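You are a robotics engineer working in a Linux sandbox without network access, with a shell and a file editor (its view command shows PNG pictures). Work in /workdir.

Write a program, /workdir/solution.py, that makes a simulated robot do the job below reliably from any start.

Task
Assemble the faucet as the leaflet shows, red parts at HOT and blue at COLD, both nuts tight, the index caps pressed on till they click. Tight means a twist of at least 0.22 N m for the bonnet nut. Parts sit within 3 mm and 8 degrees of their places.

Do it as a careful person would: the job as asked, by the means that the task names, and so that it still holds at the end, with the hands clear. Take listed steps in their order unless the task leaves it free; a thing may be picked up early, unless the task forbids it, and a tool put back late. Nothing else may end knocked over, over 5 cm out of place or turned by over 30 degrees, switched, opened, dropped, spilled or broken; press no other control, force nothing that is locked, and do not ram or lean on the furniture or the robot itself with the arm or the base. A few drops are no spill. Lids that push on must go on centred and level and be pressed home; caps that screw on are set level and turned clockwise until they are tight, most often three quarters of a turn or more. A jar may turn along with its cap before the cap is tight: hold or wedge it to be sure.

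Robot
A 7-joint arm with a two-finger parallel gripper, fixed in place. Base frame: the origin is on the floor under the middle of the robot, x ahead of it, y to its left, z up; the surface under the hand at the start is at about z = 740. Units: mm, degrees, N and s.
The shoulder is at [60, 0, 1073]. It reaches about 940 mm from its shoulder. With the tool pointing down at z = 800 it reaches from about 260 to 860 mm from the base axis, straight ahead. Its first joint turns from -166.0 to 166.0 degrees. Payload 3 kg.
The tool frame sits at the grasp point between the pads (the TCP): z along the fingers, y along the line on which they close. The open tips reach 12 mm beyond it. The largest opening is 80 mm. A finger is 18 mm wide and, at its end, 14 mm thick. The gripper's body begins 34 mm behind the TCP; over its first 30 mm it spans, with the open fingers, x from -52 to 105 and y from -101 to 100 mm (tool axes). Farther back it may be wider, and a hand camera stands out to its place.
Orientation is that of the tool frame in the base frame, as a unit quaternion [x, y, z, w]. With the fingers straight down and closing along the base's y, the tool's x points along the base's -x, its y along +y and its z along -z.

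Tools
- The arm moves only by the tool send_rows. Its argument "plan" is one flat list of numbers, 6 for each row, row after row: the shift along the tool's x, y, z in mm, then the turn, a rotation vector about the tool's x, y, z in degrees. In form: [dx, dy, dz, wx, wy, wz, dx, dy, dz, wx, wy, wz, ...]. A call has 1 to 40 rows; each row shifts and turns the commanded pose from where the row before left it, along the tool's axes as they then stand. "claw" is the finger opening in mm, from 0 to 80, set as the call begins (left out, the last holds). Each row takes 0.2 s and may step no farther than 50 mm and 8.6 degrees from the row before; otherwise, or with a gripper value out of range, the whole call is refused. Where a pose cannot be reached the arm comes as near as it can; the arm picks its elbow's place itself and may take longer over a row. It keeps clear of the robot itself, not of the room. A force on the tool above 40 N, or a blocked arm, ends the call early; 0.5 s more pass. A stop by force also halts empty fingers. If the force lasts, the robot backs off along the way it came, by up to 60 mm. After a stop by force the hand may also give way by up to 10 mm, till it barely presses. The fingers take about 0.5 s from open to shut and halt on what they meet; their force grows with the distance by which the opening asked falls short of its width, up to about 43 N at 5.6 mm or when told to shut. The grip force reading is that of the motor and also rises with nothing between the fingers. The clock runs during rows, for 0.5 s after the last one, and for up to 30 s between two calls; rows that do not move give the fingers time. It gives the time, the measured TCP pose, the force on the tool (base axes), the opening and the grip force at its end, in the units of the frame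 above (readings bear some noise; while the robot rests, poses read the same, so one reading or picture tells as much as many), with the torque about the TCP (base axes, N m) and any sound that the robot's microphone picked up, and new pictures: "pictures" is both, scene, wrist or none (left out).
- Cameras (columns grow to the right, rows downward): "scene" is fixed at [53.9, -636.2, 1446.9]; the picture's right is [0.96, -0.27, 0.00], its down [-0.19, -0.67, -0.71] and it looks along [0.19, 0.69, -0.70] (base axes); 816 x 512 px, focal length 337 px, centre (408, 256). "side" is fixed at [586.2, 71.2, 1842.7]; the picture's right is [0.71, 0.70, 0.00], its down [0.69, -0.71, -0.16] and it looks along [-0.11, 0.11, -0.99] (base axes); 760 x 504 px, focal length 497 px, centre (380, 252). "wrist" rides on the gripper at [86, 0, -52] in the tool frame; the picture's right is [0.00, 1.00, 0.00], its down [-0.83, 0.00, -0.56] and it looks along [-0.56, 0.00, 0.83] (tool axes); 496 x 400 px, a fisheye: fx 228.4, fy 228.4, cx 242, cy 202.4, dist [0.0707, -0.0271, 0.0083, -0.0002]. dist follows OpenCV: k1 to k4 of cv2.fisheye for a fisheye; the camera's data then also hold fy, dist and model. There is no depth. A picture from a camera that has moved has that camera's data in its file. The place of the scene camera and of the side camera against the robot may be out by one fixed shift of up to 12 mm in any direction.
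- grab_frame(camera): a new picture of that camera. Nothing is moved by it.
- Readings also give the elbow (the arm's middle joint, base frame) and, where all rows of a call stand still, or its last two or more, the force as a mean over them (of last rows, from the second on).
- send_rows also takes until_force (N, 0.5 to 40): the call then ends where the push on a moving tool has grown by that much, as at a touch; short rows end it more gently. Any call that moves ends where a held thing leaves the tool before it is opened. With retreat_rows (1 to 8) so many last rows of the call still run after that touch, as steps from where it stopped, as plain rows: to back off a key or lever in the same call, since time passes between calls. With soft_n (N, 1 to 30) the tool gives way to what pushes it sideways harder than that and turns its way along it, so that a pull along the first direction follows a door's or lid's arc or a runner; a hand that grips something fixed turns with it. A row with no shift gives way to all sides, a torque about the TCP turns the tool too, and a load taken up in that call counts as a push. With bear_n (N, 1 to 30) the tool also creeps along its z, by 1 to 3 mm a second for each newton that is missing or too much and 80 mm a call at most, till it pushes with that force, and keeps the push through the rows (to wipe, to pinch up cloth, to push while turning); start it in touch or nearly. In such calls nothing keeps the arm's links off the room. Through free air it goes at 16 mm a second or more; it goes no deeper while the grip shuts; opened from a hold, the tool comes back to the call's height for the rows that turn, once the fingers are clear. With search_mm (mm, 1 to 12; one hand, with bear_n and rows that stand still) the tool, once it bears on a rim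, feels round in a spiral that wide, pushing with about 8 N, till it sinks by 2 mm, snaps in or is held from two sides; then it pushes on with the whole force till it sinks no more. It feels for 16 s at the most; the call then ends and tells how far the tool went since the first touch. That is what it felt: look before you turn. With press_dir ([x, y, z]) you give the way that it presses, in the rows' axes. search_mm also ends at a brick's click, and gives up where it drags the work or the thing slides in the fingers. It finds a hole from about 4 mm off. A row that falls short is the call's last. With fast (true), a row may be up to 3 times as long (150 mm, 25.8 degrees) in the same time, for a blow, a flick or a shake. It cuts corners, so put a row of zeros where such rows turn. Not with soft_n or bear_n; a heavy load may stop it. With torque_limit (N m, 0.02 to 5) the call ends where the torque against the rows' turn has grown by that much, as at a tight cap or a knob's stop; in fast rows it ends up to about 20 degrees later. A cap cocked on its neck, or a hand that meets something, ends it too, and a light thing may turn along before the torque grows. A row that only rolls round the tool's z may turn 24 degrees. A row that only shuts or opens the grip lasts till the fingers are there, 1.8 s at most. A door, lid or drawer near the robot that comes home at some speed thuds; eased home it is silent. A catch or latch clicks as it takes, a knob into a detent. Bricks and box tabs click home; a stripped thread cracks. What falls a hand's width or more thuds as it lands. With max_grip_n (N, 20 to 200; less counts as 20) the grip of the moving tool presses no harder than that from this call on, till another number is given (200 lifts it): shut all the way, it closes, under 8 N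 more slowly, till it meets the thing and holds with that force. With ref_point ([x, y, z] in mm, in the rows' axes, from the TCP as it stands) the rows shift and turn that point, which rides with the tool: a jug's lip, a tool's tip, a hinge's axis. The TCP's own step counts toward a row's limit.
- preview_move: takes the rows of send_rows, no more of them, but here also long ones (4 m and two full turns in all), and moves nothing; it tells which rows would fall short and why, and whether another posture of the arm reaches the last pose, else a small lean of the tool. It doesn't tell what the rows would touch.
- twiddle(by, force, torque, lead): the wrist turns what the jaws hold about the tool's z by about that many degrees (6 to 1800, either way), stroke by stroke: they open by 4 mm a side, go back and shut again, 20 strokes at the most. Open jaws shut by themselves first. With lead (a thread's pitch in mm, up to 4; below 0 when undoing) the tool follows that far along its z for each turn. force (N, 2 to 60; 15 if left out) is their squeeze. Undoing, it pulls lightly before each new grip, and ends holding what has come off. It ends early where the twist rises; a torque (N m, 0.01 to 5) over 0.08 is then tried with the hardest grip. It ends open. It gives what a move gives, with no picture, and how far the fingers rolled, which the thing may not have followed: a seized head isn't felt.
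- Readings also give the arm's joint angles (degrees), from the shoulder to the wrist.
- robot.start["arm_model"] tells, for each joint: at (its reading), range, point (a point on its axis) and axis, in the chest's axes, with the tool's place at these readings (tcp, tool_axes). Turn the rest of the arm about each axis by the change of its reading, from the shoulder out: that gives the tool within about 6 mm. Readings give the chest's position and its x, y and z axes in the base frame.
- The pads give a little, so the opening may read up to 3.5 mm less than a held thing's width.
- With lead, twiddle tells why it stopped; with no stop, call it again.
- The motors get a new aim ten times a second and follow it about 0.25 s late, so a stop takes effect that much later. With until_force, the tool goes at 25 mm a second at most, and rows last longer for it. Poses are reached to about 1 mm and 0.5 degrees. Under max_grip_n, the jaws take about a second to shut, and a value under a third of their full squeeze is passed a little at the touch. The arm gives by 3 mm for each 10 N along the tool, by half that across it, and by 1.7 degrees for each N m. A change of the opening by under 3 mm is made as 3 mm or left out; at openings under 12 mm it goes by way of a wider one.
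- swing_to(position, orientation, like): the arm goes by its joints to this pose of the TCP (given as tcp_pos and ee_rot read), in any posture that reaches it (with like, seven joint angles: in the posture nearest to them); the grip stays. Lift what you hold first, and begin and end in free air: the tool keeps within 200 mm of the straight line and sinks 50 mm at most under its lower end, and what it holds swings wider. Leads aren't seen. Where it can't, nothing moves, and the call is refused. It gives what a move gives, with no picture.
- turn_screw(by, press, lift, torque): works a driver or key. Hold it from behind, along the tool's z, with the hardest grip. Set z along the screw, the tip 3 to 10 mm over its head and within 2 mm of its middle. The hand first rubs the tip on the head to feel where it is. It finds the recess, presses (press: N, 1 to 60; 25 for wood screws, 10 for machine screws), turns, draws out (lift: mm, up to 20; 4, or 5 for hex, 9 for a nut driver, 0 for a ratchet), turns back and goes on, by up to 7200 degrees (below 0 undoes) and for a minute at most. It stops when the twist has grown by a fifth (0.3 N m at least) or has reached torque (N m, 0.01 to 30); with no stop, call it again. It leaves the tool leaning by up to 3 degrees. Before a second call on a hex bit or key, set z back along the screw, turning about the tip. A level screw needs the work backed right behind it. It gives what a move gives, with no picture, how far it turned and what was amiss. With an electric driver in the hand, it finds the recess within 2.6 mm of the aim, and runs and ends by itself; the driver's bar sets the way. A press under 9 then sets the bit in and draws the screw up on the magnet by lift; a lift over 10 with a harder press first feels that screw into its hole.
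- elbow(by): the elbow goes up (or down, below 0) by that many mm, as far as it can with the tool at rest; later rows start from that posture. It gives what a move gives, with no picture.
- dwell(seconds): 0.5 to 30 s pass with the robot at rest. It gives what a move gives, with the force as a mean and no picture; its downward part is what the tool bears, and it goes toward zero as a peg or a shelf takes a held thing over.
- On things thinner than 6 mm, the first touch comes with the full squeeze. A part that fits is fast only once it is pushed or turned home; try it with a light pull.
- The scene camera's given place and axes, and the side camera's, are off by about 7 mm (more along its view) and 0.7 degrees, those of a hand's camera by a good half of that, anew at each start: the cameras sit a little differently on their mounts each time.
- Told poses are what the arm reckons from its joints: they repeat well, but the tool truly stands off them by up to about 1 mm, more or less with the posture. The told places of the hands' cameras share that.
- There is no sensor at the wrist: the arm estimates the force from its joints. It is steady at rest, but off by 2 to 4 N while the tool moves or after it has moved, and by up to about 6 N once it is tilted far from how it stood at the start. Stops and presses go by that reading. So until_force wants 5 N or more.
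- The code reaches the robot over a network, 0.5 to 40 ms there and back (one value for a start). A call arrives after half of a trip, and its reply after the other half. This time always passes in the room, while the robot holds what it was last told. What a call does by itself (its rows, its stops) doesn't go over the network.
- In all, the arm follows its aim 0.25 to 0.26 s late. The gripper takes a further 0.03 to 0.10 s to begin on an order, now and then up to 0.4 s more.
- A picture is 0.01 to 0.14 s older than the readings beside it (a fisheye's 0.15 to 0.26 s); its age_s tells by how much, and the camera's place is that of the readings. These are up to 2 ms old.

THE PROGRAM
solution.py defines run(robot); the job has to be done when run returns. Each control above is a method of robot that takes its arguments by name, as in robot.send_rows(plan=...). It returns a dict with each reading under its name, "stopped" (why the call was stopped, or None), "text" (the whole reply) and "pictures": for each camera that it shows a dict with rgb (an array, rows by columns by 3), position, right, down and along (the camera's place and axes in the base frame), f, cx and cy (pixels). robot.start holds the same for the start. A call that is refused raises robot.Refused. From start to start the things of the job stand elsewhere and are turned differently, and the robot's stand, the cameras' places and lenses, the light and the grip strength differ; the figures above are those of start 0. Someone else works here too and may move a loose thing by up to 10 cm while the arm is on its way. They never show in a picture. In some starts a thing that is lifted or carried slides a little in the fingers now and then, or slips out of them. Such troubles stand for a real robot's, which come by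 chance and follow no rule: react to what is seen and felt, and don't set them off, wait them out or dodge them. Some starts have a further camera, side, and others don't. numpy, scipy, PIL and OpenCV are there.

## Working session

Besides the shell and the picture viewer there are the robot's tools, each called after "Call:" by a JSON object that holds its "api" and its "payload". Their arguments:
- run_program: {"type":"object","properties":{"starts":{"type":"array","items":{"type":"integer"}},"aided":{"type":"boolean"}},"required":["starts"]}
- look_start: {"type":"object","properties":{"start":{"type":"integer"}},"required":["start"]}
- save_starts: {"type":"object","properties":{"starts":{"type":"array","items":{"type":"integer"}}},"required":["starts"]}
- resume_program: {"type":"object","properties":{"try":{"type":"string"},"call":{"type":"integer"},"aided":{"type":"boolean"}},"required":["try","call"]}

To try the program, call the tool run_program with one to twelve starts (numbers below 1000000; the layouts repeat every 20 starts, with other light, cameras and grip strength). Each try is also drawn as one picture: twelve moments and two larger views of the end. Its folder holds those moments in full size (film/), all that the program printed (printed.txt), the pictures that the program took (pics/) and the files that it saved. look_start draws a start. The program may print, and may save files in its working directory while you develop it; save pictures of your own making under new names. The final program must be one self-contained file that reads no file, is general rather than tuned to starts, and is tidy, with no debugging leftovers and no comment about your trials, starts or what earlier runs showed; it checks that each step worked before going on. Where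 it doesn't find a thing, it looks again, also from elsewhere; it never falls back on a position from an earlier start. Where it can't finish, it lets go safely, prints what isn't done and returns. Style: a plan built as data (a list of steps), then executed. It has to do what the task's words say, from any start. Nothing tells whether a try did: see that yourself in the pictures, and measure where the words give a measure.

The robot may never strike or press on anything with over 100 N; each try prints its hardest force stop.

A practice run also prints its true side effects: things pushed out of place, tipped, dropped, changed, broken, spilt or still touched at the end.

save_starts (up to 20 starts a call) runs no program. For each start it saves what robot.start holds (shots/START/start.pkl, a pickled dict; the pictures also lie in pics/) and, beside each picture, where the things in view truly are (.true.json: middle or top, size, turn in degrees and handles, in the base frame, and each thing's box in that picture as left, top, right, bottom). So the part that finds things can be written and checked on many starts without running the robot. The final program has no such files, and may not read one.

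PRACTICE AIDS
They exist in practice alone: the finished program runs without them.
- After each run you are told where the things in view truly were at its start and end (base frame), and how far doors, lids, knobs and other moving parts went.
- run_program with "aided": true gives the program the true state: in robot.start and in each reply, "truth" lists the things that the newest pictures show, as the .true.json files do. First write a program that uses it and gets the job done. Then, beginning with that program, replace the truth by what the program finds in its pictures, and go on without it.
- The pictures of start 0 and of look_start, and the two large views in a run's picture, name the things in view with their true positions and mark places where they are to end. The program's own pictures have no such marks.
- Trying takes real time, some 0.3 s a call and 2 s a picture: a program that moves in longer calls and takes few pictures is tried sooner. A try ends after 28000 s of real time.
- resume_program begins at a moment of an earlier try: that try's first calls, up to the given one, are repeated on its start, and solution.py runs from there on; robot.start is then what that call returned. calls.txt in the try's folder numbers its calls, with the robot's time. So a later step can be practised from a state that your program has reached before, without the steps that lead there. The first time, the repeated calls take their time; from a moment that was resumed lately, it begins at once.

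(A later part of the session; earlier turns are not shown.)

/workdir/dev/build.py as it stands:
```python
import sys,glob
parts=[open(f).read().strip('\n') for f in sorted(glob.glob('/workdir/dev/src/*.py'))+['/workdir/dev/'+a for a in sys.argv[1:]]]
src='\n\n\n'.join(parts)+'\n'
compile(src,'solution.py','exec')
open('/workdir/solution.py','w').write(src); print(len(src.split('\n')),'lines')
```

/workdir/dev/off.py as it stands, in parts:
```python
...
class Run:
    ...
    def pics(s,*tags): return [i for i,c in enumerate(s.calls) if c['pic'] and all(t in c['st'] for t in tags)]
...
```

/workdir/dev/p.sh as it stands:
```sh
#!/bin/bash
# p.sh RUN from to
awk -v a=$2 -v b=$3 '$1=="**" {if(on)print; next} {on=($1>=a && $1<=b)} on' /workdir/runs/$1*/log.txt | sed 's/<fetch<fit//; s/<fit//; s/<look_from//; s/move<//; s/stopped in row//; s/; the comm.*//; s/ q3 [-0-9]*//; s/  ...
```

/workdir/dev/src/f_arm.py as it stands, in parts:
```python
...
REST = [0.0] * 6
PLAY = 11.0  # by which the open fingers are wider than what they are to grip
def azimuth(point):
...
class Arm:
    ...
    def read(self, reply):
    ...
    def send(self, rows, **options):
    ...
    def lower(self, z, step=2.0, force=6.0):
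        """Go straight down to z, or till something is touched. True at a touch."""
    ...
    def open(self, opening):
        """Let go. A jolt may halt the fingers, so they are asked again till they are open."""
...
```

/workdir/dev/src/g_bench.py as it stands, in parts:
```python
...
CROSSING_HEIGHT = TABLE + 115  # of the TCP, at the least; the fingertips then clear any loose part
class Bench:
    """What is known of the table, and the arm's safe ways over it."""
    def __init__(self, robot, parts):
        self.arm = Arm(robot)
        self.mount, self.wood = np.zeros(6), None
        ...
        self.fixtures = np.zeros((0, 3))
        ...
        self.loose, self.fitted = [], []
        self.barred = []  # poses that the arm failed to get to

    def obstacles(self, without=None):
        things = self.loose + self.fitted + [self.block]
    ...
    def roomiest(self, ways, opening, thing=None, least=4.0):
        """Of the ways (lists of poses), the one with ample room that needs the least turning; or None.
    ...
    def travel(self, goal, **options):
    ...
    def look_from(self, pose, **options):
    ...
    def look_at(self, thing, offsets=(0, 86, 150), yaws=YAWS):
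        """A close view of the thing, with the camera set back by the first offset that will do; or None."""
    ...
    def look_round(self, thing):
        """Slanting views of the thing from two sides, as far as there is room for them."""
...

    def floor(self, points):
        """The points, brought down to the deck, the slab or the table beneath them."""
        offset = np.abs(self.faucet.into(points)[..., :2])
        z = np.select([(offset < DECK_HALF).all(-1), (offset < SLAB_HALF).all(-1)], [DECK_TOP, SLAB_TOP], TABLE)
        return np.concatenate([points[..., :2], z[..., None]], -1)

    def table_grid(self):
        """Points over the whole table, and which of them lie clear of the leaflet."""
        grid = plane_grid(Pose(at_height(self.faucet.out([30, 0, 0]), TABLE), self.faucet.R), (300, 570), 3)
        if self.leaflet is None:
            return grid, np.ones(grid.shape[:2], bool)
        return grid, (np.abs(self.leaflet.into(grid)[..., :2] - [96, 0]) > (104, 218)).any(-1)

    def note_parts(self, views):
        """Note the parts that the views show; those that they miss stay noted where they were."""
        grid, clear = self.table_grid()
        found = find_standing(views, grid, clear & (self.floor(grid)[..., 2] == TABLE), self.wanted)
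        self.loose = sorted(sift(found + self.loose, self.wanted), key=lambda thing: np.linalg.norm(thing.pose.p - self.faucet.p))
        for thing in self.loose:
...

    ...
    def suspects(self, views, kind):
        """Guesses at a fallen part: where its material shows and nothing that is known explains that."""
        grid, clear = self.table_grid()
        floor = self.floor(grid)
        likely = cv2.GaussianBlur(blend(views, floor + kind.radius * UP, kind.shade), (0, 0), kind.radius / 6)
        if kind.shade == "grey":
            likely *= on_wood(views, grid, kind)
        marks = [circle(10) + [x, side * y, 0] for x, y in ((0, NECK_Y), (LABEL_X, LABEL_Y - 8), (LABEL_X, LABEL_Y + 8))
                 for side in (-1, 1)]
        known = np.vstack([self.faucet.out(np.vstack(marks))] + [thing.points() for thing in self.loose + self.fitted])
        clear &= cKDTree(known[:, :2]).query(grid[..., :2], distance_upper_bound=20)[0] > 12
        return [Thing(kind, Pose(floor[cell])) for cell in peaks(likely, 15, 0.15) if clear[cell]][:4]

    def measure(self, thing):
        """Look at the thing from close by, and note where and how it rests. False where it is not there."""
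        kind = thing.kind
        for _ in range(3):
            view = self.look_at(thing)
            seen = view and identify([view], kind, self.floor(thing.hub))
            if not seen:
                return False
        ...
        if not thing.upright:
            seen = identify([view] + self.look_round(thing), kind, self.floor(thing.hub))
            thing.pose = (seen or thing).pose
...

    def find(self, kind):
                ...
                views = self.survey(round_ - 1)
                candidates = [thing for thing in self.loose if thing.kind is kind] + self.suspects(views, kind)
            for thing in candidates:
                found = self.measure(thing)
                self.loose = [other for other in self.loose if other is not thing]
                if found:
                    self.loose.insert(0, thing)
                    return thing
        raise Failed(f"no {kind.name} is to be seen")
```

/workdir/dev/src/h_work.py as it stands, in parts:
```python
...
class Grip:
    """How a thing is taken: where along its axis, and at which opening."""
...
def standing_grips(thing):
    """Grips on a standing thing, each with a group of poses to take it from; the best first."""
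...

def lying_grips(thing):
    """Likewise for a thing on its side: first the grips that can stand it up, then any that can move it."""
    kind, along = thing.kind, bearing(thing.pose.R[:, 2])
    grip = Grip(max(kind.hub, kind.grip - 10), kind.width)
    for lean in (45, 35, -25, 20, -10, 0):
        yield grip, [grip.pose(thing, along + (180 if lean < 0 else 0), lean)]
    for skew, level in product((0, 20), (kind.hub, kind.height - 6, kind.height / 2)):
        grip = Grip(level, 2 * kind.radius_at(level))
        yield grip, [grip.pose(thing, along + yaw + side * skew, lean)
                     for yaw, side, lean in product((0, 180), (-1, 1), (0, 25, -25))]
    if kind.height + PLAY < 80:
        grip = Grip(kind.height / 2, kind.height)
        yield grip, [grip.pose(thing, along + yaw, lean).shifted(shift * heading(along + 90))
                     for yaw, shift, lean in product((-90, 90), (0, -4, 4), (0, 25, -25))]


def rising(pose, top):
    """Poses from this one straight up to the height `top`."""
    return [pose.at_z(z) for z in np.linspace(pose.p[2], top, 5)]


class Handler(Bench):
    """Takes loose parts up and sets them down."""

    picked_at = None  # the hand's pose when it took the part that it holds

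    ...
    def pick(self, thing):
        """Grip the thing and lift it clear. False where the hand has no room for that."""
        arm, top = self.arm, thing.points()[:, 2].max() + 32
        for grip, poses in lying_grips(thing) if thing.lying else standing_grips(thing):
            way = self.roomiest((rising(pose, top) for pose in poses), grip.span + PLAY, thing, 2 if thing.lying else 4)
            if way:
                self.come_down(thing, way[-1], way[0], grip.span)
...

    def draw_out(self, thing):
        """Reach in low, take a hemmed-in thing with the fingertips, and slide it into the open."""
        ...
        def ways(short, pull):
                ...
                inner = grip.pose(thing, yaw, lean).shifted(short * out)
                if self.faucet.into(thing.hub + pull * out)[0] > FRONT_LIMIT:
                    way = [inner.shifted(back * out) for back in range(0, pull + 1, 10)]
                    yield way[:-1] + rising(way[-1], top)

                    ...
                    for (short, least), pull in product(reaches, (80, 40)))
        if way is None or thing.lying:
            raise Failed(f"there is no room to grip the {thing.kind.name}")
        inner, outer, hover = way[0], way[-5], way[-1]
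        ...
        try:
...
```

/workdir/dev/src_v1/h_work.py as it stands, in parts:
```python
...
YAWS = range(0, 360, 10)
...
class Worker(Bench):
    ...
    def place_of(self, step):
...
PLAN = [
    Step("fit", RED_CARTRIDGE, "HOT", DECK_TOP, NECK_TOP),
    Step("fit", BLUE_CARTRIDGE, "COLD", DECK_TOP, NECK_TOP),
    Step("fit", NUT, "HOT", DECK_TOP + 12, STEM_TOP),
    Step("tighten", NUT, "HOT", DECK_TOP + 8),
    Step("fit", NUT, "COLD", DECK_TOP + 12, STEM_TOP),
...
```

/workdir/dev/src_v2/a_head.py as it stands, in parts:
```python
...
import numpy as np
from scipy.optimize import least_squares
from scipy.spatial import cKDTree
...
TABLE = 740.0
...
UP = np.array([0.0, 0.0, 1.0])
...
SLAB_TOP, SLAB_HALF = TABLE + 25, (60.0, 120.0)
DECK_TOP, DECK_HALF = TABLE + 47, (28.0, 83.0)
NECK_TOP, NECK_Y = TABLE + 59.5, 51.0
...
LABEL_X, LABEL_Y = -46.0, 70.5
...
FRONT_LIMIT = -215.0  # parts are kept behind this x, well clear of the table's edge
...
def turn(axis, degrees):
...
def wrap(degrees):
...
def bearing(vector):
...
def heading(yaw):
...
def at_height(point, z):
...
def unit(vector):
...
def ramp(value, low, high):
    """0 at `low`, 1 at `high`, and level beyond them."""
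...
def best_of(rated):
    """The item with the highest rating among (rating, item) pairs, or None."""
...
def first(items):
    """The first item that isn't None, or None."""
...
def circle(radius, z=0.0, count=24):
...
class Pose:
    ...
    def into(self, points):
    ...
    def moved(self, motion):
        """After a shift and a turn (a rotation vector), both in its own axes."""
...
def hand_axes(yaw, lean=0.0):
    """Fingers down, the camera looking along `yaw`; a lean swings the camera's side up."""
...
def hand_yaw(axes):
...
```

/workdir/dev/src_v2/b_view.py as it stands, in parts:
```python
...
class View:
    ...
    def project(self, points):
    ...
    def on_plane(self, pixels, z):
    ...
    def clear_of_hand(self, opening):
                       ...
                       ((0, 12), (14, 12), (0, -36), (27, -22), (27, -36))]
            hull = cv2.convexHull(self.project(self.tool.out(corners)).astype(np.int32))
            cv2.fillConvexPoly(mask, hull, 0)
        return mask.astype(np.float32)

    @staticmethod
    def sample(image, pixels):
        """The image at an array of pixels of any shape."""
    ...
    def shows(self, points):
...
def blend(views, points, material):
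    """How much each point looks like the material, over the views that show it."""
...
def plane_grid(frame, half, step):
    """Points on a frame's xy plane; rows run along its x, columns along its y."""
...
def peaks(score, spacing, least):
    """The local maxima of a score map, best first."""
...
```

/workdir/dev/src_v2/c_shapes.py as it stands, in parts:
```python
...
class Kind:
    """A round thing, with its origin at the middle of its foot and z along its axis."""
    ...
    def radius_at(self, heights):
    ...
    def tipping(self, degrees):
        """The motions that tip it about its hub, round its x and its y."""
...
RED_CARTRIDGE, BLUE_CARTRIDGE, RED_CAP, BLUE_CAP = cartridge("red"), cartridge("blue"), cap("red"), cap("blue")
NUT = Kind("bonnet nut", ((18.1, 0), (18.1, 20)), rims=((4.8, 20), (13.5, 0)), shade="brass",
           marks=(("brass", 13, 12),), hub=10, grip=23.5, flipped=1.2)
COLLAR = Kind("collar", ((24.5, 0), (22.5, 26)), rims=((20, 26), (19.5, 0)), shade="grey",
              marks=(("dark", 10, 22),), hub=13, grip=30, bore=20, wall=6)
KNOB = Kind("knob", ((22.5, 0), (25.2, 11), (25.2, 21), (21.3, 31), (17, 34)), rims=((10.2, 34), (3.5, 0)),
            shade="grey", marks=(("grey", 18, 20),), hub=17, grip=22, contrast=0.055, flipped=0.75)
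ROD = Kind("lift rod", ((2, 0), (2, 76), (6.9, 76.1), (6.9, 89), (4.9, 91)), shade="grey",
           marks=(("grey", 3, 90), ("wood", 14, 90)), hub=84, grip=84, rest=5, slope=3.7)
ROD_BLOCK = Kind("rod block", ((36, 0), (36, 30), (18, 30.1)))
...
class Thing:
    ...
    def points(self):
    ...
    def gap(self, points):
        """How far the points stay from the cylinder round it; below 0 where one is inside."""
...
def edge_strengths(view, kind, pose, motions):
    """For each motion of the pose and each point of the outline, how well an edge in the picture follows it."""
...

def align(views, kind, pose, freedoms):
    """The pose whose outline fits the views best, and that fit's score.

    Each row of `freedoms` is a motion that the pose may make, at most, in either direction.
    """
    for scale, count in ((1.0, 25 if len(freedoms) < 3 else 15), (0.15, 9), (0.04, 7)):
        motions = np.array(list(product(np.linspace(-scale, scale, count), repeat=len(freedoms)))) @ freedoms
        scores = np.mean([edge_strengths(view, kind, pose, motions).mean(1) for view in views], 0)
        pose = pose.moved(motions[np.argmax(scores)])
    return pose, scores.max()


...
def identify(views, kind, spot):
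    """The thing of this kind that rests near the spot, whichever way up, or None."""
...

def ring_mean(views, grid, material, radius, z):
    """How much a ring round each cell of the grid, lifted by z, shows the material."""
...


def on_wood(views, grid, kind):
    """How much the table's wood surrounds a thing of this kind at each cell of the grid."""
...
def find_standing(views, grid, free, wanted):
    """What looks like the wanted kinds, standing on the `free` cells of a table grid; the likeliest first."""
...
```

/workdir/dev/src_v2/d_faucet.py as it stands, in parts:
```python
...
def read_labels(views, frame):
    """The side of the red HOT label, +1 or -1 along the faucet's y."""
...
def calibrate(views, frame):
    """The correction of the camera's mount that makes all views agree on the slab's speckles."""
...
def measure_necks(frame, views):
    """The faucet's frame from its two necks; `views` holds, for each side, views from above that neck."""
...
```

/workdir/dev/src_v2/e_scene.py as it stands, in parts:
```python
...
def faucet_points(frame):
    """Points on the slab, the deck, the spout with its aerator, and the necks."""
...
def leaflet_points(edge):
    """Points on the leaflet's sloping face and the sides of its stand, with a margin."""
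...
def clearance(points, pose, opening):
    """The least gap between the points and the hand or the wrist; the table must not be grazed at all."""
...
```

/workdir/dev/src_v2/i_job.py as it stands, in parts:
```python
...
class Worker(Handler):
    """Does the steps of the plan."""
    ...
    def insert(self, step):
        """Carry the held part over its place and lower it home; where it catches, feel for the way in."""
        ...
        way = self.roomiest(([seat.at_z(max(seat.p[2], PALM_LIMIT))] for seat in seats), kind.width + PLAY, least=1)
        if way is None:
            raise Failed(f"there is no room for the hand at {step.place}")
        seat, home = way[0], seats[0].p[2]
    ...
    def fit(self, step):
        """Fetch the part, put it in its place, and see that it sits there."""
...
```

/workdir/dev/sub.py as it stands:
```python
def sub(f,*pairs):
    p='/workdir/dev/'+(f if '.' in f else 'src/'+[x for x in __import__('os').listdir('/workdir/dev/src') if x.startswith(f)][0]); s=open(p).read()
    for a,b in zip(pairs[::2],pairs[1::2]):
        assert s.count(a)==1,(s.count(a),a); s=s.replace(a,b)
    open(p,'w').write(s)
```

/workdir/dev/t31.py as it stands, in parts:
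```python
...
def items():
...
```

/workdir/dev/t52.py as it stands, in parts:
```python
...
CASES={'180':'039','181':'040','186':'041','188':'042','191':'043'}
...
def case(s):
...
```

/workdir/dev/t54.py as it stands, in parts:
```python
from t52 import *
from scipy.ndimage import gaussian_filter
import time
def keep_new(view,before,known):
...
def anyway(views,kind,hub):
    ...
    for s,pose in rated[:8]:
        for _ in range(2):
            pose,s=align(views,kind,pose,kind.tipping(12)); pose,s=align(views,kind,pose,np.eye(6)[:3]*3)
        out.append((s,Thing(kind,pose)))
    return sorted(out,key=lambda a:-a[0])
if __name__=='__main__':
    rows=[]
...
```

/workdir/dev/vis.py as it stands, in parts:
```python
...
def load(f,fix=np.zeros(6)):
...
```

```bash
cd /workdir/dev; cp -r src src_v3
cat > e.py <<'E'
from sub import sub
sub('a','''from scipy.optimize''','''from scipy.ndimage import gaussian_filter
from scipy.optimize''')
sub('b','''            hull = cv2.convexHull(self.project(self.tool.out(corners)).astype(np.int32))
            cv2.fillConvexPoly(mask, hull, 0)
        return mask.astype(np.float32)
''','''            self.blot(mask, self.tool.out(corners))
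        return mask.astype(np.float32)

    def blot(self, mask, points):
        """Clear the mask where the body that these points span shows."""
        cv2.fillConvexPoly(mask, cv2.convexHull(self.project(points).astype(np.int32)), 0)

    def keep_new(self, before, known):
        """Blank the known things, and all that an earlier view from the same pose showed already."""
        then = before.project(self.on_plane(np.indices(self.clear.shape)[::-1].transpose(1, 2, 0), SLAB_TOP))
        self.clear *= self.sample(before.clear, then) > 0.99
        change = self.colour - self.sample(before.colour, then)
        new = ramp(np.linalg.norm(change - np.median(change[self.clear > 0], 0), axis=2), 0.1, 0.25)
        for thing in known:
            for rings in zip(thing.kind.profile, thing.kind.profile[1:]):
                self.blot(new, thing.pose.out(np.vstack([circle(radius + 2, z) for radius, z in rings])))
        self.shades = {material: shade * new for material, shade in self.shades.items()}
        self.edges *= cv2.GaussianBlur(cv2.dilate(new, None), (0, 0), 1)[..., None] ** 4
''')
sub('c','''def align(views, kind, pose, freedoms):
    """The pose whose outline fits the views best, and that fit's score.

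    Each row of `freedoms` is a motion that the pose may make, at most, in either direction.
    """
    for scale, count in ((1.0, 25 if len(freedoms) < 3 else 15), (0.15, 9), (0.04, 7)):
        motions = np.array(list(product(np.linspace(-scale, scale, count), repeat=len(freedoms)))) @ freedoms
        scores = np.mean([edge_strengths(view, kind, pose, motions).mean(1) for view in views], 0)
        pose = pose.moved(motions[np.argmax(scores)])
    return pose, scores.max()
''','''def best_fit(views, kind, pose, freedoms, count):
    """Of a lattice of poses round this one, that whose outline fits the views best, and its score.

    Each row of `freedoms` is a motion that the pose may make, at most, in either direction.
    """
    motions = np.array(list(product(np.linspace(-1, 1, count), repeat=len(freedoms)))) @ freedoms
    scores = np.mean([edge_strengths(view, kind, pose, motions).mean(1) for view in views], 0)
    return pose.moved(motions[np.argmax(scores)]), scores.max()


def align(views, kind, pose, freedoms):
    """The same on ever finer lattices."""
    for scale, count in ((1.0, 25 if len(freedoms) < 3 else 15), (0.15, 9), (0.04, 7)):
        pose, score = best_fit(views, kind, pose, scale * freedoms, count)
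    return pose, score
''','''def ring_mean(''','''def identify_askew(views, kind, hub):
    """The thing of this kind that has its hub near this point, at whatever slant, or None."""
    shifts, rough, rated = np.eye(6)[:3], [], []
    for tilt in range(0, 181, 20):
        for yaw in np.arange(0, 350, 20 / max(np.sin(np.radians(tilt)), 0.01)):
            axes = turn("z", yaw) @ turn("y", tilt)
            rough.append(best_fit(views, kind, Pose(hub - kind.hub * axes[:, 2], axes), 14 * shifts, 9))
    for pose, outline in sorted(rough, key=lambda fit: -fit[1])[:10]:
        for freedoms in 3 * (kind.tipping(12), 3 * shifts):
            pose, outline = best_fit(views, kind, pose, freedoms, 9)
        if outline > 0.08:
            rated.append((outline, Thing(kind, pose)))
    return best_of(rated)


def ring_mean(''')
sub('g','''        self.barred = []  # poses that the arm failed to get to
''','''        self.barred = []  # poses that the arm failed to get to
        self.first_views = []  # of the bare faucet
''','''        for _ in range(2):
            self.mount = calibrate(wide + close[1] + close[-1], self.faucet)
            self.faucet = measure_necks(self.faucet, close)
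        self.hot_side = read_labels(wide + close[1] + close[-1], self.faucet)
''','''        self.first_views = wide + close[1] + close[-1]
        for _ in range(2):
            self.mount = calibrate(self.first_views, self.faucet)
            self.faucet = measure_necks(self.faucet, close)
        self.hot_side = read_labels(self.first_views, self.faucet)
''','''    def floor(self, points):
        """The points, brought down to the deck, the slab or the table beneath them."""
        offset = np.abs(self.faucet.into(points)[..., :2])
        z = np.select([(offset < DECK_HALF).all(-1), (offset < SLAB_HALF).all(-1)], [DECK_TOP, SLAB_TOP], TABLE)
        return np.concatenate([points[..., :2], z[..., None]], -1)

    def table_grid(self):
        """Points over the whole table, and which of them lie clear of the leaflet."""
        grid = plane_grid(Pose(at_height(self.faucet.out([30, 0, 0]), TABLE), self.faucet.R), (300, 570), 3)
        if self.leaflet is None:
            return grid, np.ones(grid.shape[:2], bool)
        return grid, (np.abs(self.leaflet.into(grid)[..., :2] - [96, 0]) > (104, 218)).any(-1)
''','''    def off_slab(self, points):
        """How far the points lie outside the slab's outline."""
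        return np.max(np.abs(self.faucet.into(points)[..., :2]) - SLAB_HALF, -1)

    def table_grid(self):
        """Points over the whole table, and which of them lie clear of the slab and the leaflet."""
        grid = plane_grid(Pose(at_height(self.faucet.out([30, 0, 0]), TABLE), self.faucet.R), (300, 570), 3)
        free = self.off_slab(grid) > 0
        if self.leaflet:
            free &= (np.abs(self.leaflet.into(grid)[..., :2] - [96, 0]) > (104, 218)).any(-1)
        return grid, free
''','''        grid, clear = self.table_grid()
        found = find_standing(views, grid, clear & (self.floor(grid)[..., 2] == TABLE), self.wanted)
''','''        found = find_standing(views, *self.table_grid(), self.wanted)
''','''        """Guesses at a fallen part: where its material shows and nothing that is known explains that."""
        grid, clear = self.table_grid()
        floor = self.floor(grid)
        likely = cv2.GaussianBlur(blend(views, floor + kind.radius * UP, kind.shade), (0, 0), kind.radius / 6)
        if kind.shade == "grey":
            likely *= on_wood(views, grid, kind)
        marks = [circle(10) + [x, side * y, 0] for x, y in ((0, NECK_Y), (LABEL_X, LABEL_Y - 8), (LABEL_X, LABEL_Y + 8))
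                 for side in (-1, 1)]
        known = np.vstack([self.faucet.out(np.vstack(marks))] + [thing.points() for thing in self.loose + self.fitted])
        clear &= cKDTree(known[:, :2]).query(grid[..., :2], distance_upper_bound=20)[0] > 12
        return [Thing(kind, Pose(floor[cell])) for cell in peaks(likely, 15, 0.15) if clear[cell]][:4]

    def measure(self, thing):
        """Look at the thing from close by, and note where and how it rests. False where it is not there."""
        kind = thing.kind
        for _ in range(3):
            view = self.look_at(thing)
            seen = view and identify([view], kind, self.floor(thing.hub))
''','''        """Guesses at a fallen part: where its material shows on the table and no known part explains that."""
        grid, free = self.table_grid()
        likely = cv2.GaussianBlur(blend(views, grid + kind.radius * UP, kind.shade), (0, 0), kind.radius / 6)
        if kind.shade == "grey":
            likely *= on_wood(views, grid, kind)
        guesses = [Thing(kind, Pose(grid[cell])) for cell in peaks(likely, 15, 0.15) if free[cell]]
        return [guess for guess in guesses if all(thing.gap([guess.hub]) > 10 for thing in self.loose)][:4]

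    def measure_lodged(self, thing):
        """Look for the thing on and against the faucet, by what is new since the first views. False where it is not there."""
        kind, views = thing.kind, [self.look_from(before.tool) for before in self.first_views]
        for view, before in zip(views, self.first_views):
            view.keep_new(before, [other for other in self.loose + self.fitted if other is not thing])
        cells = plane_grid(self.faucet, (140, 190), 4)[:, :, None] + np.arange(-24, 105, 4)[:, None] * UP
        likely = gaussian_filter(blend(views, cells, kind.shade), kind.radius / 8)
        seen = first(identify_askew(views, kind, cells[column][likely[column].argmax()])
                     for column in peaks(likely.max(2), 15, 0.25)[:3])
        thing.pose = (seen or thing).pose
        return bool(seen)

    def measure(self, thing):
        """Look at the thing on the table from close by, and note where and how it rests. False where it is not there."""
        kind = thing.kind
        for _ in range(3):
            view = self.look_at(thing)
            seen = view and identify([view], kind, at_height(thing.hub, TABLE))
''','''self.look_round(thing), kind, self.floor(thing.hub))''','''self.look_round(thing), kind, at_height(thing.hub, TABLE))''',
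'''                candidates = [thing for thing in self.loose if thing.kind is kind] + self.suspects(views, kind)
            for thing in candidates:
                found = self.measure(thing)
''','''                candidates = [thing for thing in self.loose if thing.kind is kind] + self.suspects(views, kind)
                candidates.append(Thing(kind, self.faucet))
            for thing in candidates:
                found = self.off_slab(thing.hub) > 0 and self.measure(thing)
                if self.off_slab(thing.hub) < (kind.radius if found and not thing.upright else 0) + 1:
                    found = self.measure_lodged(thing) or found
''')
E
python e.py; python build.py
cat > t55.py <<'E'
from t52 import *
import time
class FA:
    held=None; opening=80
def bench(a,ref,new,known):
    w=Worker.__new__(Worker); w.arm=FA(); w.faucet=a.frame; w.leaflet=a.leaflet; w.first_views=ref; w.barred=[]
    w.block=first(t for t in known if t.kind is ROD_BLOCK); known=[t for t in known if t.kind is not ROD_BLOCK]
    w.fitted=[t for t in known if w.off_slab(t.hub)<0]; w.loose=[t for t in known if t not in w.fitted]
    w.fixtures=np.vstack([faucet_points(w.faucet),leaflet_points(w.leaflet)]); it=iter(new); w.look_from=lambda p:next(it)
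    w.arm.aim=Pose(at_height(a.frame.p,900),hand_axes(azimuth(a.frame.p)+65))
    return w
if __name__=='__main__':
    out={}
    for s in CASES:
        a,ref,new,known,kind,true=case(s); t0=time.time(); w=bench(a,ref,new,known)
        t=Thing(kind,a.frame); ok=w.measure_lodged(t)
        print(s,kind.name,ok,'tilt',true['tilt'],'%.0f'%t.pose.tilt,'err',(t.pose.out([0,0,kind.height/2])-true['centre'])@a.frame.R,'%.0fs'%(time.time()-t0))
        out[s]=(t.pose.p,t.pose.R)
        for k in (NUT,COLLAR,KNOB,ROD,RED_CAP):
            if k is kind: continue
            a,ref,new,known,_,true=case(s); t0=time.time(); w=bench(a,ref,new,known); w.loose.append(t if ok else Thing(Kind('l',((28,0),(28,56))),Pose(true['centre']-28*UP)))
            u=Thing(k,a.frame); print('    none',k.name,w.measure_lodged(u) and (a.frame.into(u.hub),u.pose.tilt),'%.0fs'%(time.time()-t0))
    pickle.dump(out,open('lodged.pkl','wb'))
E
python t55.py
```

```text
1440 lines
180 collar True tilt 180 179 err [ 0.2   0.45 -1.01] 17s
    none bonnet nut False 0s
    none knob False 0s
    none lift rod False 18s
    none red cap False 0s
181 bonnet nut True tilt 57 55 err [ 0.03  0.3  -0.41] 10s
    none collar False 16s
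    none knob False 21s
    none lift rod False 28s
    none red cap False 0s
186 bonnet nut True tilt 22 23 err [ 0.1  -0.92 -1.1 ] 10s
    none collar False 0s
    none knob False 0s
    none lift rod False 19s
    none red cap False 0s
188 collar False tilt 90 0 err [ 86.05 -22.15  15.  ] 13s
    none bonnet nut False 0s
    none knob False 0s
    none lift rod False 11s
    none red cap False 0s
191 blue cap True tilt 0 6 err [-0.7  -0.53 -0.07] 7s
    none bonnet nut False 0s
    none collar False 0s
    none knob False 0s
    none lift rod False 28s
    none red cap False 0s
```

```bash
cd /workdir/dev; cat > e.py <<'E'
from sub import sub
sub('g','''                if self.off_slab(thing.hub) < (kind.radius if found and not thing.upright else 0) + 1:
''','''                if self.off_slab(thing.hub) < kind.radius and not (found and thing.upright):
''')
E
python e.py
cat > t56.py <<'E'
from t55 import *
def plan(w,thing):
    got=[]
    class Done(Exception): pass
    def cd(thing,hover,goal,span): got.append((goal,span)); raise Done
    w.come_down=cd; w.loose=[thing]+w.loose
    try:
        how='pick'
        if not w.pick(thing): how='draw'; w.draw_out(thing)
    except Done: g,span=got[0]; return how,'span %.0f'%span,'tcp-hub',((g.p-thing.hub)@w.faucet.R).round(),'yaw %.0f lean %.0f'%(wrap(hand_yaw(g.R)-bearing(w.faucet.R[:,0])),180-g.tilt),'gap %.1f'%clearance(w.obstacles(thing),g,span+PLAY)
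    except Failed as e: return 'NONE',
    finally: w.loose=w.loose[1:]
if __name__=='__main__':
    P=pickle.load(open('lodged.pkl','rb'))
    for s in CASES:
        a,ref,new,known,kind,true=case(s); w=bench(a,ref,new,known); t=Thing(kind,Pose(*P[s]))
        if s=='188':
            i=[i for i in a.pics('measure') if i>352][:3]; t=identify([a.view(j) for j in i],kind,at_height(true['centre'],TABLE)); print(i,t and (a.frame.into(t.hub),t.pose.tilt,t.pose.R[:,2]@a.frame.R))
            t=identify([new[j] for j in (1,3,6)],kind,at_height(true['centre'],TABLE)); print(a.frame.into(t.hub),t.pose.tilt,t.pose.R[:,2]@a.frame.R)
        t0=time.time(); print(s,*plan(w,t),'%.0fs'%(time.time()-t0))
E
python t56.py; ./p.sh 038_start188 350 372 200 | grep -v "^3.. .* look<" | cut -c1-150
```

```text
180 pick span 46 tcp-hub [-1.  4.  6.] yaw 110 lean 45 gap 5.4 0s
181 pick span 36 tcp-hub [-5.  5.  6.] yaw 130 lean 45 gap 16.0 0s
186 NONE 7s
[361, 363, 365] None
[-84.78  22.11  -0.5 ] 89.99999999999999 [0.57 0.82 0.  ]
188 NONE 4s
191 draw span 19 tcp-hub [-62. -63.  12.] yaw 45 lean 30 gap 18.4 8s
350 648.7 lower<insert<insert2 [317.6 518.5 818.6] tw 56 ln 0 o 44.2/32 F [-0.5 -0.4 1.2] Tz -0.01 held collar off [ 0.3 -0.3 -0. ] tilt 0/-0 
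351 649.8 open<let_go [317.7 518.5 817.5] tw 56 ln 0 o 57.1/0 F [-2.3 0.4 1.4] Tz -0.04 
352 651.1 let_go [317.5 517.4 883.6] tw 57 ln 0 o 57.1/0 F [ 0.5 -0.7 -2.3] Tz -0.08 
354 655.1 travel<survey<find [ 79.6 634. 1029.1] tw -43 ln 0 o 57.1/0 F [-0.9 -1.5 -1.6] Tz -0.08 
356 658.7 travel<survey<find [ 291.3 421.3 1029.9] tw -16 ln 0 o 57.1/0 F [ 0. -1.3 0.1] Tz -0.06 
358 662.2 travel<survey<find [ 502.6 209.4 1029.8] tw 20 ln 0 o 57.1/0 F [ 1.3 -0.5 -0.5] Tz -0.08 
360 668.6 travel<look_at<measure<find [549.3 15.5 881.5] tw 58 ln 0 o 57.1/0 F [ 0.9 -0.6 -0.3] Tz -0.06 
362 671.3 travel<look_at<look_round<measure<find [481.6 -91.1 882.9] tw 62 ln 0 o 57.1/0 F [-0.7 0.3 -0.4] Tz -0.04 
364 674.2 travel<look_at<look_round<measure<find [ 526.9 -100.9 882. ] tw 122 ln 0 o 57.1/0 F [-1.4 -0.9 0.6] Tz -0.16 
366 680.8 travel<look_at<measure<find [387.9 182.3 883. ] tw 11 ln 0 o 57.1/0 F [ 1.5 -1.6 -2.1] Tz 0.05 
368 682.9 travel<look_at<measure<find [386.1 189.4 883. ] tw 10 ln 0 o 57.1/0 F [ 1.1 -1.9 -0.4] Tz -0.02 
370 685.2 travel<look_at<measure<find [380.9 199.2 883.1] tw 8 ln 0 o 57.1/0 F [ 1.3 -2.9 -0.9] Tz -0.05 
372 690.5 travel<look_at<look_round<measure<find [360.9 137.6 882.9] tw 145 ln 0 o 57.1/0 F [-1.1 1.3 0.1] Tz -0.13 
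```

```bash
cd /workdir/dev; cat > e.py <<'E'
from sub import sub
s=open('src/h_work.py').read()
a=s.index('def lying_grips'); b=s.index('def rising')
s=s[:a]+'''def lying_grips(thing):
    """Likewise the grips that can stand a thing up from its side."""
    kind, along = thing.kind, bearing(thing.pose.R[:, 2])
    grip = Grip(max(kind.hub, kind.grip - 10), kind.width)
    for lean in (45, 35, -25, 20, -10, 0):
        yield grip, [grip.pose(thing, along + (180 if lean < 0 else 0), lean)]


def skew(thing, yaw):
    """The angle by which the pads of a hand at this yaw are out of line with the thing's axis."""
    return np.degrees(np.arcsin(min(abs(heading(yaw + 90) @ thing.pose.R[:, 2]), 1)))


def rough_grips(thing):
    """Grips that can at least move a fallen thing: across its axis or by its ends, at last with the very fingertips."""
    kind = thing.kind
    grips = [(Grip(level, 2 * kind.radius_at(level)), 0) for level in (kind.hub, kind.height - 6, kind.height / 2)]
    grips += [(Grip(kind.height / 2, kind.height), 90)] * (kind.height + PLAY < 80)
    for (short, slack), (grip, angle) in product(((0, 6), (0, 20), (5, 20), (9, 20)), grips):
        yaws = [yaw for yaw in YAWS if abs(skew(thing, yaw) - angle) < slack]
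        yield grip, [grip.pose(thing, yaw, lean).moved(np.array([aside, 0, -short, 0, 0, 0]))
                     for yaw, lean, aside in product(yaws, range(-45, 46, 15), (0, -4, 4) if short else (0,))]


'''+s[b:]
open('src/h_work.py','w').write(s)
sub('h','''        for grip, poses in lying_grips(thing) if thing.lying else standing_grips(thing):
            way = self.roomiest((rising(pose, top) for pose in poses), grip.span + PLAY, thing, 2 if thing.lying else 4)
''','''        fallen = thing.lying or self.off_slab(thing.hub) < 0
        grips = lying_grips(thing) if thing.lying else standing_grips(thing)
        for grip, poses in chain(grips, rough_grips(thing) if fallen else ()):
            way = self.roomiest((rising(pose, top) for pose in poses), grip.span + PLAY, thing, 2 if fallen else 4)
''','''                if self.faucet.into(thing.hub + pull * out)[0] > FRONT_LIMIT:
''','''                if skew(thing, yaw) < 20 and self.faucet.into(thing.hub + pull * out)[0] > FRONT_LIMIT:
''','''        if way is None or thing.lying:
''','''        if way is None:
''')
E
python e.py; sed -i '/i=\[i for i in a.pics/d' t56.py; python t56.py
cat > t57.py <<'E'
from t56 import *
from multiprocessing import Pool
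def go(j):
    name,kind,x,y,floor,lying,stage=j
    a,ref,new,known,_,true=CASE; w=bench(a,ref,new,[]); w.hot_side=1
    w.fitted=[Thing(s.kind,Pose(w.place_of(s))) for s in PLAN[:stage] if s.action=='fit']
    p=at_height(a.frame.out([x,y,0]),floor)
    if lying is None: t=Thing(kind,Pose(p))
    else:
        axes=a.frame.R@turn('z',lying)@turn('y',90); t=Thing(kind,Pose(p+kind.radius*UP-kind.hub*axes[:,2],axes))
    t0=time.time(); return (name,x,y,lying,*plan(w,t),'%.0fs'%(time.time()-t0))
CASE=case('191')
J=[('cap',BLUE_CAP,x,y,SLAB_TOP,l,13) for x,y in ((-40,-49),(-52,-30),(-45,-90),(42,0),(42,50),(0,95)) for l in (None,0,60)]
J+=[('cap deck',BLUE_CAP,x,y,DECK_TOP,l,13) for x,y in ((20,-22),(-18,-26)) for l in (None,0)]
J+=[('nut',NUT,x,y,f,l,5) for x,y,f in ((-47,-60,SLAB_TOP),(47,0,SLAB_TOP),(0,103,SLAB_TOP),(-82,0,TABLE),(-82,30,TABLE),(80,30,TABLE)) for l in (None,0,60)]
J+=[('collar',COLLAR,x,y,f,l,8) for x,y,f in ((-54,-60,SLAB_TOP),(54,0,SLAB_TOP),(-86,22,TABLE),(-86,45,TABLE),(86,30,TABLE)) for l in (None,0,60)]
J+=[('cart',BLUE_CARTRIDGE,x,y,f,l,2) for x,y,f,l in ((-40,-60,SLAB_TOP,90),(-40,30,SLAB_TOP,270),(40,0,SLAB_TOP,90),(-72,0,TABLE,90),(72,0,TABLE,90))]
J+=[('rod',ROD,x,y,f,l,15) for x,y,f,l in ((-36,-60,SLAB_TOP,270),(36,0,SLAB_TOP,90),(-68,0,TABLE,90),(68,0,TABLE,90))]
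with Pool(8) as p:
    for r in p.imap(go,J): print(*r)
E
nproc; OMP_NUM_THREADS=1 python t57.py
```

```text
180 pick span 46 tcp-hub [-1.  4.  6.] yaw 110 lean 45 gap 5.4 0s
181 pick span 36 tcp-hub [-5.  5.  6.] yaw 130 lean 45 gap 16.0 0s
186 pick span 36 tcp-hub [ 1.  5. 15.] yaw 85 lean 0 gap 3.9 2s
[-84.78  22.11  -0.5 ] 89.99999999999999 [0.57 0.82 0.  ]
188 NONE 3s
191 pick span 19 tcp-hub [-2. -0. 18.] yaw 0 lean 30 gap 2.4 5s
2
cap -40 -49 None pick span 19 tcp-hub [-4. -0. 22.] yaw 0 lean 30 gap 2.1 41s
cap -40 -49 0 pick span 19 tcp-hub [-4. -0. 18.] yaw 0 lean 30 gap 2.1 11s
cap -40 -49 60 draw span 19 tcp-hub [-62. -62.   8.] yaw 45 lean 30 gap 17.0 19s
cap -52 -30 None draw span 19 tcp-hub [-52. -71.  12.] yaw 54 lean 30 gap 18.8 87s
cap -52 -30 0 draw span 19 tcp-hub [-88.  -0.   8.] yaw 0 lean 30 gap 17.7 28s
cap -52 -30 60 draw span 19 tcp-hub [-52. -71.   8.] yaw 54 lean 30 gap 17.2 18s
cap -45 -90 None pick span 19 tcp-hub [-2.  0. 11.] yaw 170 lean 15 gap 5.4 1s
cap -45 -90 0 pick span 19 tcp-hub [-2.  0.  7.] yaw 170 lean 15 gap 3.3 1s
cap -45 -90 60 pick span 19 tcp-hub [-1. -3.  8.] yaw 60 lean 30 gap 2.8 0s
cap 42 0 None pick span 19 tcp-hub [ 2.  0. 11.] yaw 0 lean 15 gap 5.9 1s
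cap 42 0 0 pick span 19 tcp-hub [ 4. -0.  8.] yaw 0 lean 35 gap 3.4 0s
cap 42 0 60 pick span 15 tcp-hub [10. -4.  9.] yaw -20 lean 45 gap 3.6 7s
cap 42 50 None pick span 19 tcp-hub [ 3.  0. 12.] yaw 0 lean 35 gap 4.5 2s
cap 42 50 0 pick span 19 tcp-hub [4. 0. 8.] yaw 0 lean 35 gap 3.2 0s
cap 42 50 60 draw span 19 tcp-hub [23. 86.  8.] yaw 75 lean 42 gap 15.1 16s
cap 0 95 None pick span 19 tcp-hub [-0.  4. 12.] yaw 90 lean 45 gap 4.0 2s
cap 0 95 0 pick span 15 tcp-hub [-0.  4.  8.] yaw 90 lean 45 gap 2.8 1s
cap 0 95 60 pick span 19 tcp-hub [ 5. 13. 12.] yaw 70 lean 45 gap 2.8 7s
cap deck 20 -22 None pick span 19 tcp-hub [ 0.  0. 21.] yaw 60 lean 15 gap 3.4 41s
cap deck 20 -22 0 draw span 19 tcp-hub [ 84. -27.   8.] yaw 162 lean 30 gap 4.6 25s
cap deck -18 -26 None draw span 19 tcp-hub [-71. -52.  12.] yaw 36 lean 30 gap 30.4 74s
cap deck -18 -26 0 draw span 19 tcp-hub [-86. -18.   8.] yaw 12 lean 30 gap -0.2 31s
nut -47 -60 None pick span 36 tcp-hub [ 0.  0. 14.] yaw 170 lean 0 gap 4.0 0s
nut -47 -60 0 pick span 36 tcp-hub [-2. -0.  6.] yaw 0 lean 15 gap 4.4 0s
nut -47 -60 60 pick span 20 tcp-hub [-4.  1. 11.] yaw 160 lean 0 gap 4.5 5s
nut 47 0 None pick span 36 tcp-hub [ 0.  0. 14.] yaw 0 lean 0 gap 10.0 1s
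nut 47 0 0 pick span 36 tcp-hub [7. 0. 5.] yaw 0 lean 35 gap 8.3 0s
nut 47 0 60 pick span 20 tcp-hub [ 1. -1.  6.] yaw 160 lean 15 gap 2.7 2s
nut 0 103 None pick span 36 tcp-hub [ 0.  0. 14.] yaw 80 lean 0 gap 5.5 0s
nut 0 103 0 pick span 20 tcp-hub [-0.  3.  5.] yaw 90 lean 30 gap 9.0 1s
nut 0 103 60 pick span 36 tcp-hub [3. 6. 5.] yaw 70 lean 30 gap 4.4 1s
nut -82 0 None draw span 36 tcp-hub [-63.  70.  12.] yaw 132 lean 48 gap 46.6 28s
nut -82 0 0 draw span 36 tcp-hub [-95.  -0.   4.] yaw -180 lean 48 gap 56.8 20s
nut -82 0 60 draw span 36 tcp-hub [-38. -85.   5.] yaw 66 lean 30 gap 21.0 11s
nut -82 30 None draw span 36 tcp-hub [-84.  43.  12.] yaw 153 lean 48 gap 64.8 18s
nut -82 30 0 draw span 36 tcp-hub [-90.  29.   4.] yaw 162 lean 48 gap 61.8 15s
nut -82 30 60 NONE 11s
nut 80 30 None pick span 36 tcp-hub [ 0.  0. 14.] yaw -180 lean 0 gap 8.1 0s
nut 80 30 0 pick span 36 tcp-hub [ 5. -0.  6.] yaw -180 lean 10 gap 8.0 0s
nut 80 30 60 pick span 20 tcp-hub [ 3. -1.  5.] yaw -20 lean 30 gap 3.6 1s
collar -54 -60 None pick span 46 tcp-hub [ 1. -1. 17.] yaw 160 lean 15 gap 3.1 1s
collar -54 -60 0 pick span 46 tcp-hub [8. 0. 6.] yaw -180 lean 10 gap 2.1 0s
collar -54 -60 60 pick span 26 tcp-hub [ 1. -1.  6.] yaw 150 lean 15 gap 2.3 1s
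collar 54 0 None pick span 46 tcp-hub [ 0.  0. 17.] yaw 0 lean 0 gap 17.0 1s
collar 54 0 0 pick span 46 tcp-hub [10.  0.  5.] yaw 0 lean 35 gap 15.2 0s
collar 54 0 60 pick span 26 tcp-hub [ 4. -2.  4.] yaw 150 lean 45 gap 4.7 1s
collar -86 22 None draw span 46 tcp-hub [-84.  49.  15.] yaw 150 lean 48 gap 69.4 22s
collar -86 22 0 draw span 46 tcp-hub [-92.  30.   4.] yaw 162 lean 48 gap 66.5 24s
collar -86 22 60 NONE 13s
collar -86 45 None pick span 6 tcp-hub [-18.  -9.  17.] yaw 120 lean 15 gap 6.7 3s
collar -86 45 0 draw span 46 tcp-hub [-92.  30.   4.] yaw 162 lean 48 gap 71.8 18s
collar -86 45 60 pick span 26 tcp-hub [-8.  7.  5.] yaw 140 lean 45 gap 3.3 5s
collar 86 30 None pick span 46 tcp-hub [ 0.  0. 17.] yaw 170 lean 0 gap 9.9 0s
collar 86 30 0 pick span 46 tcp-hub [ 9. -0.  6.] yaw 0 lean 20 gap 8.2 0s
collar 86 30 60 pick span 26 tcp-hub [0. 0. 6.] yaw 150 lean 0 gap 3.2 0s
cart -40 -60 90 draw span 8 tcp-hub [ -9. -85.   8.] yaw 84 lean 30 gap 15.2 12s
cart -40 30 270 draw span 8 tcp-hub [-5. 87.  8.] yaw 93 lean 48 gap 2.8 14s
cart 40 0 90 pick span 64 tcp-hub [ 2. 21.  7.] yaw 0 lean 15 gap 3.2 0s
cart -72 0 90 NONE 11s
cart 72 0 90 pick span 64 tcp-hub [ 3. 21.  8.] yaw 0 lean 30 gap 7.6 0s
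rod -36 -60 270 draw span 14 tcp-hub [-14. -86.  11.] yaw 81 lean 30 gap 15.5 12s
rod 36 0 90 NONE 12s
rod -68 0 90 NONE 10s
rod 68 0 90 NONE 10s
```

```bash
cd /workdir/dev; cat > e.py <<'E'
from sub import sub
sub('h','''product(((0, 6), (0, 20), (5, 20), (9, 20)), grips):''','''product(((0, 6), (0, 20), (kind.radius / 4, 20), (kind.radius / 2, 20)), grips):''',
'''        arm, span, top = self.arm, thing.kind.width, thing.points()[:, 2].max() + 45
        grip = Grip(thing.kind.grip - 6 if thing.upright else thing.kind.hub, span)
''','''        grip, _ = next(standing_grips(thing) if thing.upright else rough_grips(thing))
        arm, span, heights = self.arm, grip.span, thing.points()[:, 2]
''','''rising(way[-1], top)''','''rising(way[-1], heights.max() + 45)''',
'''            arm.lower(outer.p[2] - 1)''','''            arm.lower(outer.p[2] - (heights.min() - TABLE) - 1)''')
E
python e.py
cat > inject3.py <<'E'
_run0 = run
def run(robot):
    """dev only: drops parts on purpose over the faucet, to exercise the recovery"""
    rng=np.random.default_rng(int(abs(np.asarray(robot.start['pictures']['wrist']['rgb']).sum())%100000))
    fits=[s for s in PLAN if s.action=='fit']; todo={fits[i] for i in rng.choice(11,N_DROP,replace=False)}; insert=Worker.insert
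    def insert2(self,step):
        arm=self.arm
        if step not in todo: return insert(self,step)
        todo.remove(step); kind=step.kind
        goal=self.place_of(step); d=at_height(goal-arm.aim.p,0); L=np.linalg.norm(d)
        back=min(rng.uniform(20,100),L*.9); z=max(step.mouth+16+kind.grip,CROSSING_HEIGHT)
        axes=arm.aim.R@turn('z',rng.uniform(-20,20))@turn('y',rng.uniform(-12,12))@turn('x',rng.uniform(-8,8))
        pose=Pose(at_height(goal-unit(d)*back,z+(25 if kind is ROD else 0)),axes)
        try: self.travel(pose)
        except Failed:
            if not arm.held: raise
        held,arm.held=arm.held,None
        arm.send([REST]*4,claw=80); arm.send([REST]*4,claw=0)
        t=robot.grab_frame(camera='scene').get('truth') or []
        near=sorted([x for x in t if kind.name.split()[-1] in x['name'] and kind.name.split()[0] in x['name'] and not any(np.linalg.norm(x['centre']-f.pose.out([0,0,f.kind.height/2]))<8 for f in self.fitted+self.loose if f is not held)],key=lambda x:np.linalg.norm((x['centre']-arm.pose.p)[:2]))[:1]
        print('INJECT',kind.name,[(round(x['tilt']),(self.faucet.into(x['centre'])+[0,0,25]).round().tolist()) for x in near])
        arm.held=held; arm.send([REST])
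    Worker.insert=insert2
    ml=Bench.measure_lodged
    def ml2(self,t):
        r=ml(self,t); print('LODGED',t.kind.name,r and ((self.faucet.into(t.hub)+[0,0,25]).round().tolist(),round(t.pose.tilt))); return r
    Bench.measure_lodged=ml2
    _run0(robot)
N_DROP=2
E
python t56.py; python build.py inject3.py log.py
```

```text
180 pick span 46 tcp-hub [-1.  4.  6.] yaw 110 lean 45 gap 5.4 0s
181 pick span 36 tcp-hub [-5.  5.  6.] yaw 130 lean 45 gap 16.0 0s
186 pick span 36 tcp-hub [ 1.  1. 14.] yaw 75 lean 0 gap 3.8 3s
[-84.78  22.11  -0.5 ] 89.99999999999999 [0.57 0.82 0.  ]
188 NONE 3s
191 pick span 19 tcp-hub [-2. -0. 18.] yaw 0 lean 30 gap 2.4 9s
1526 lines
```

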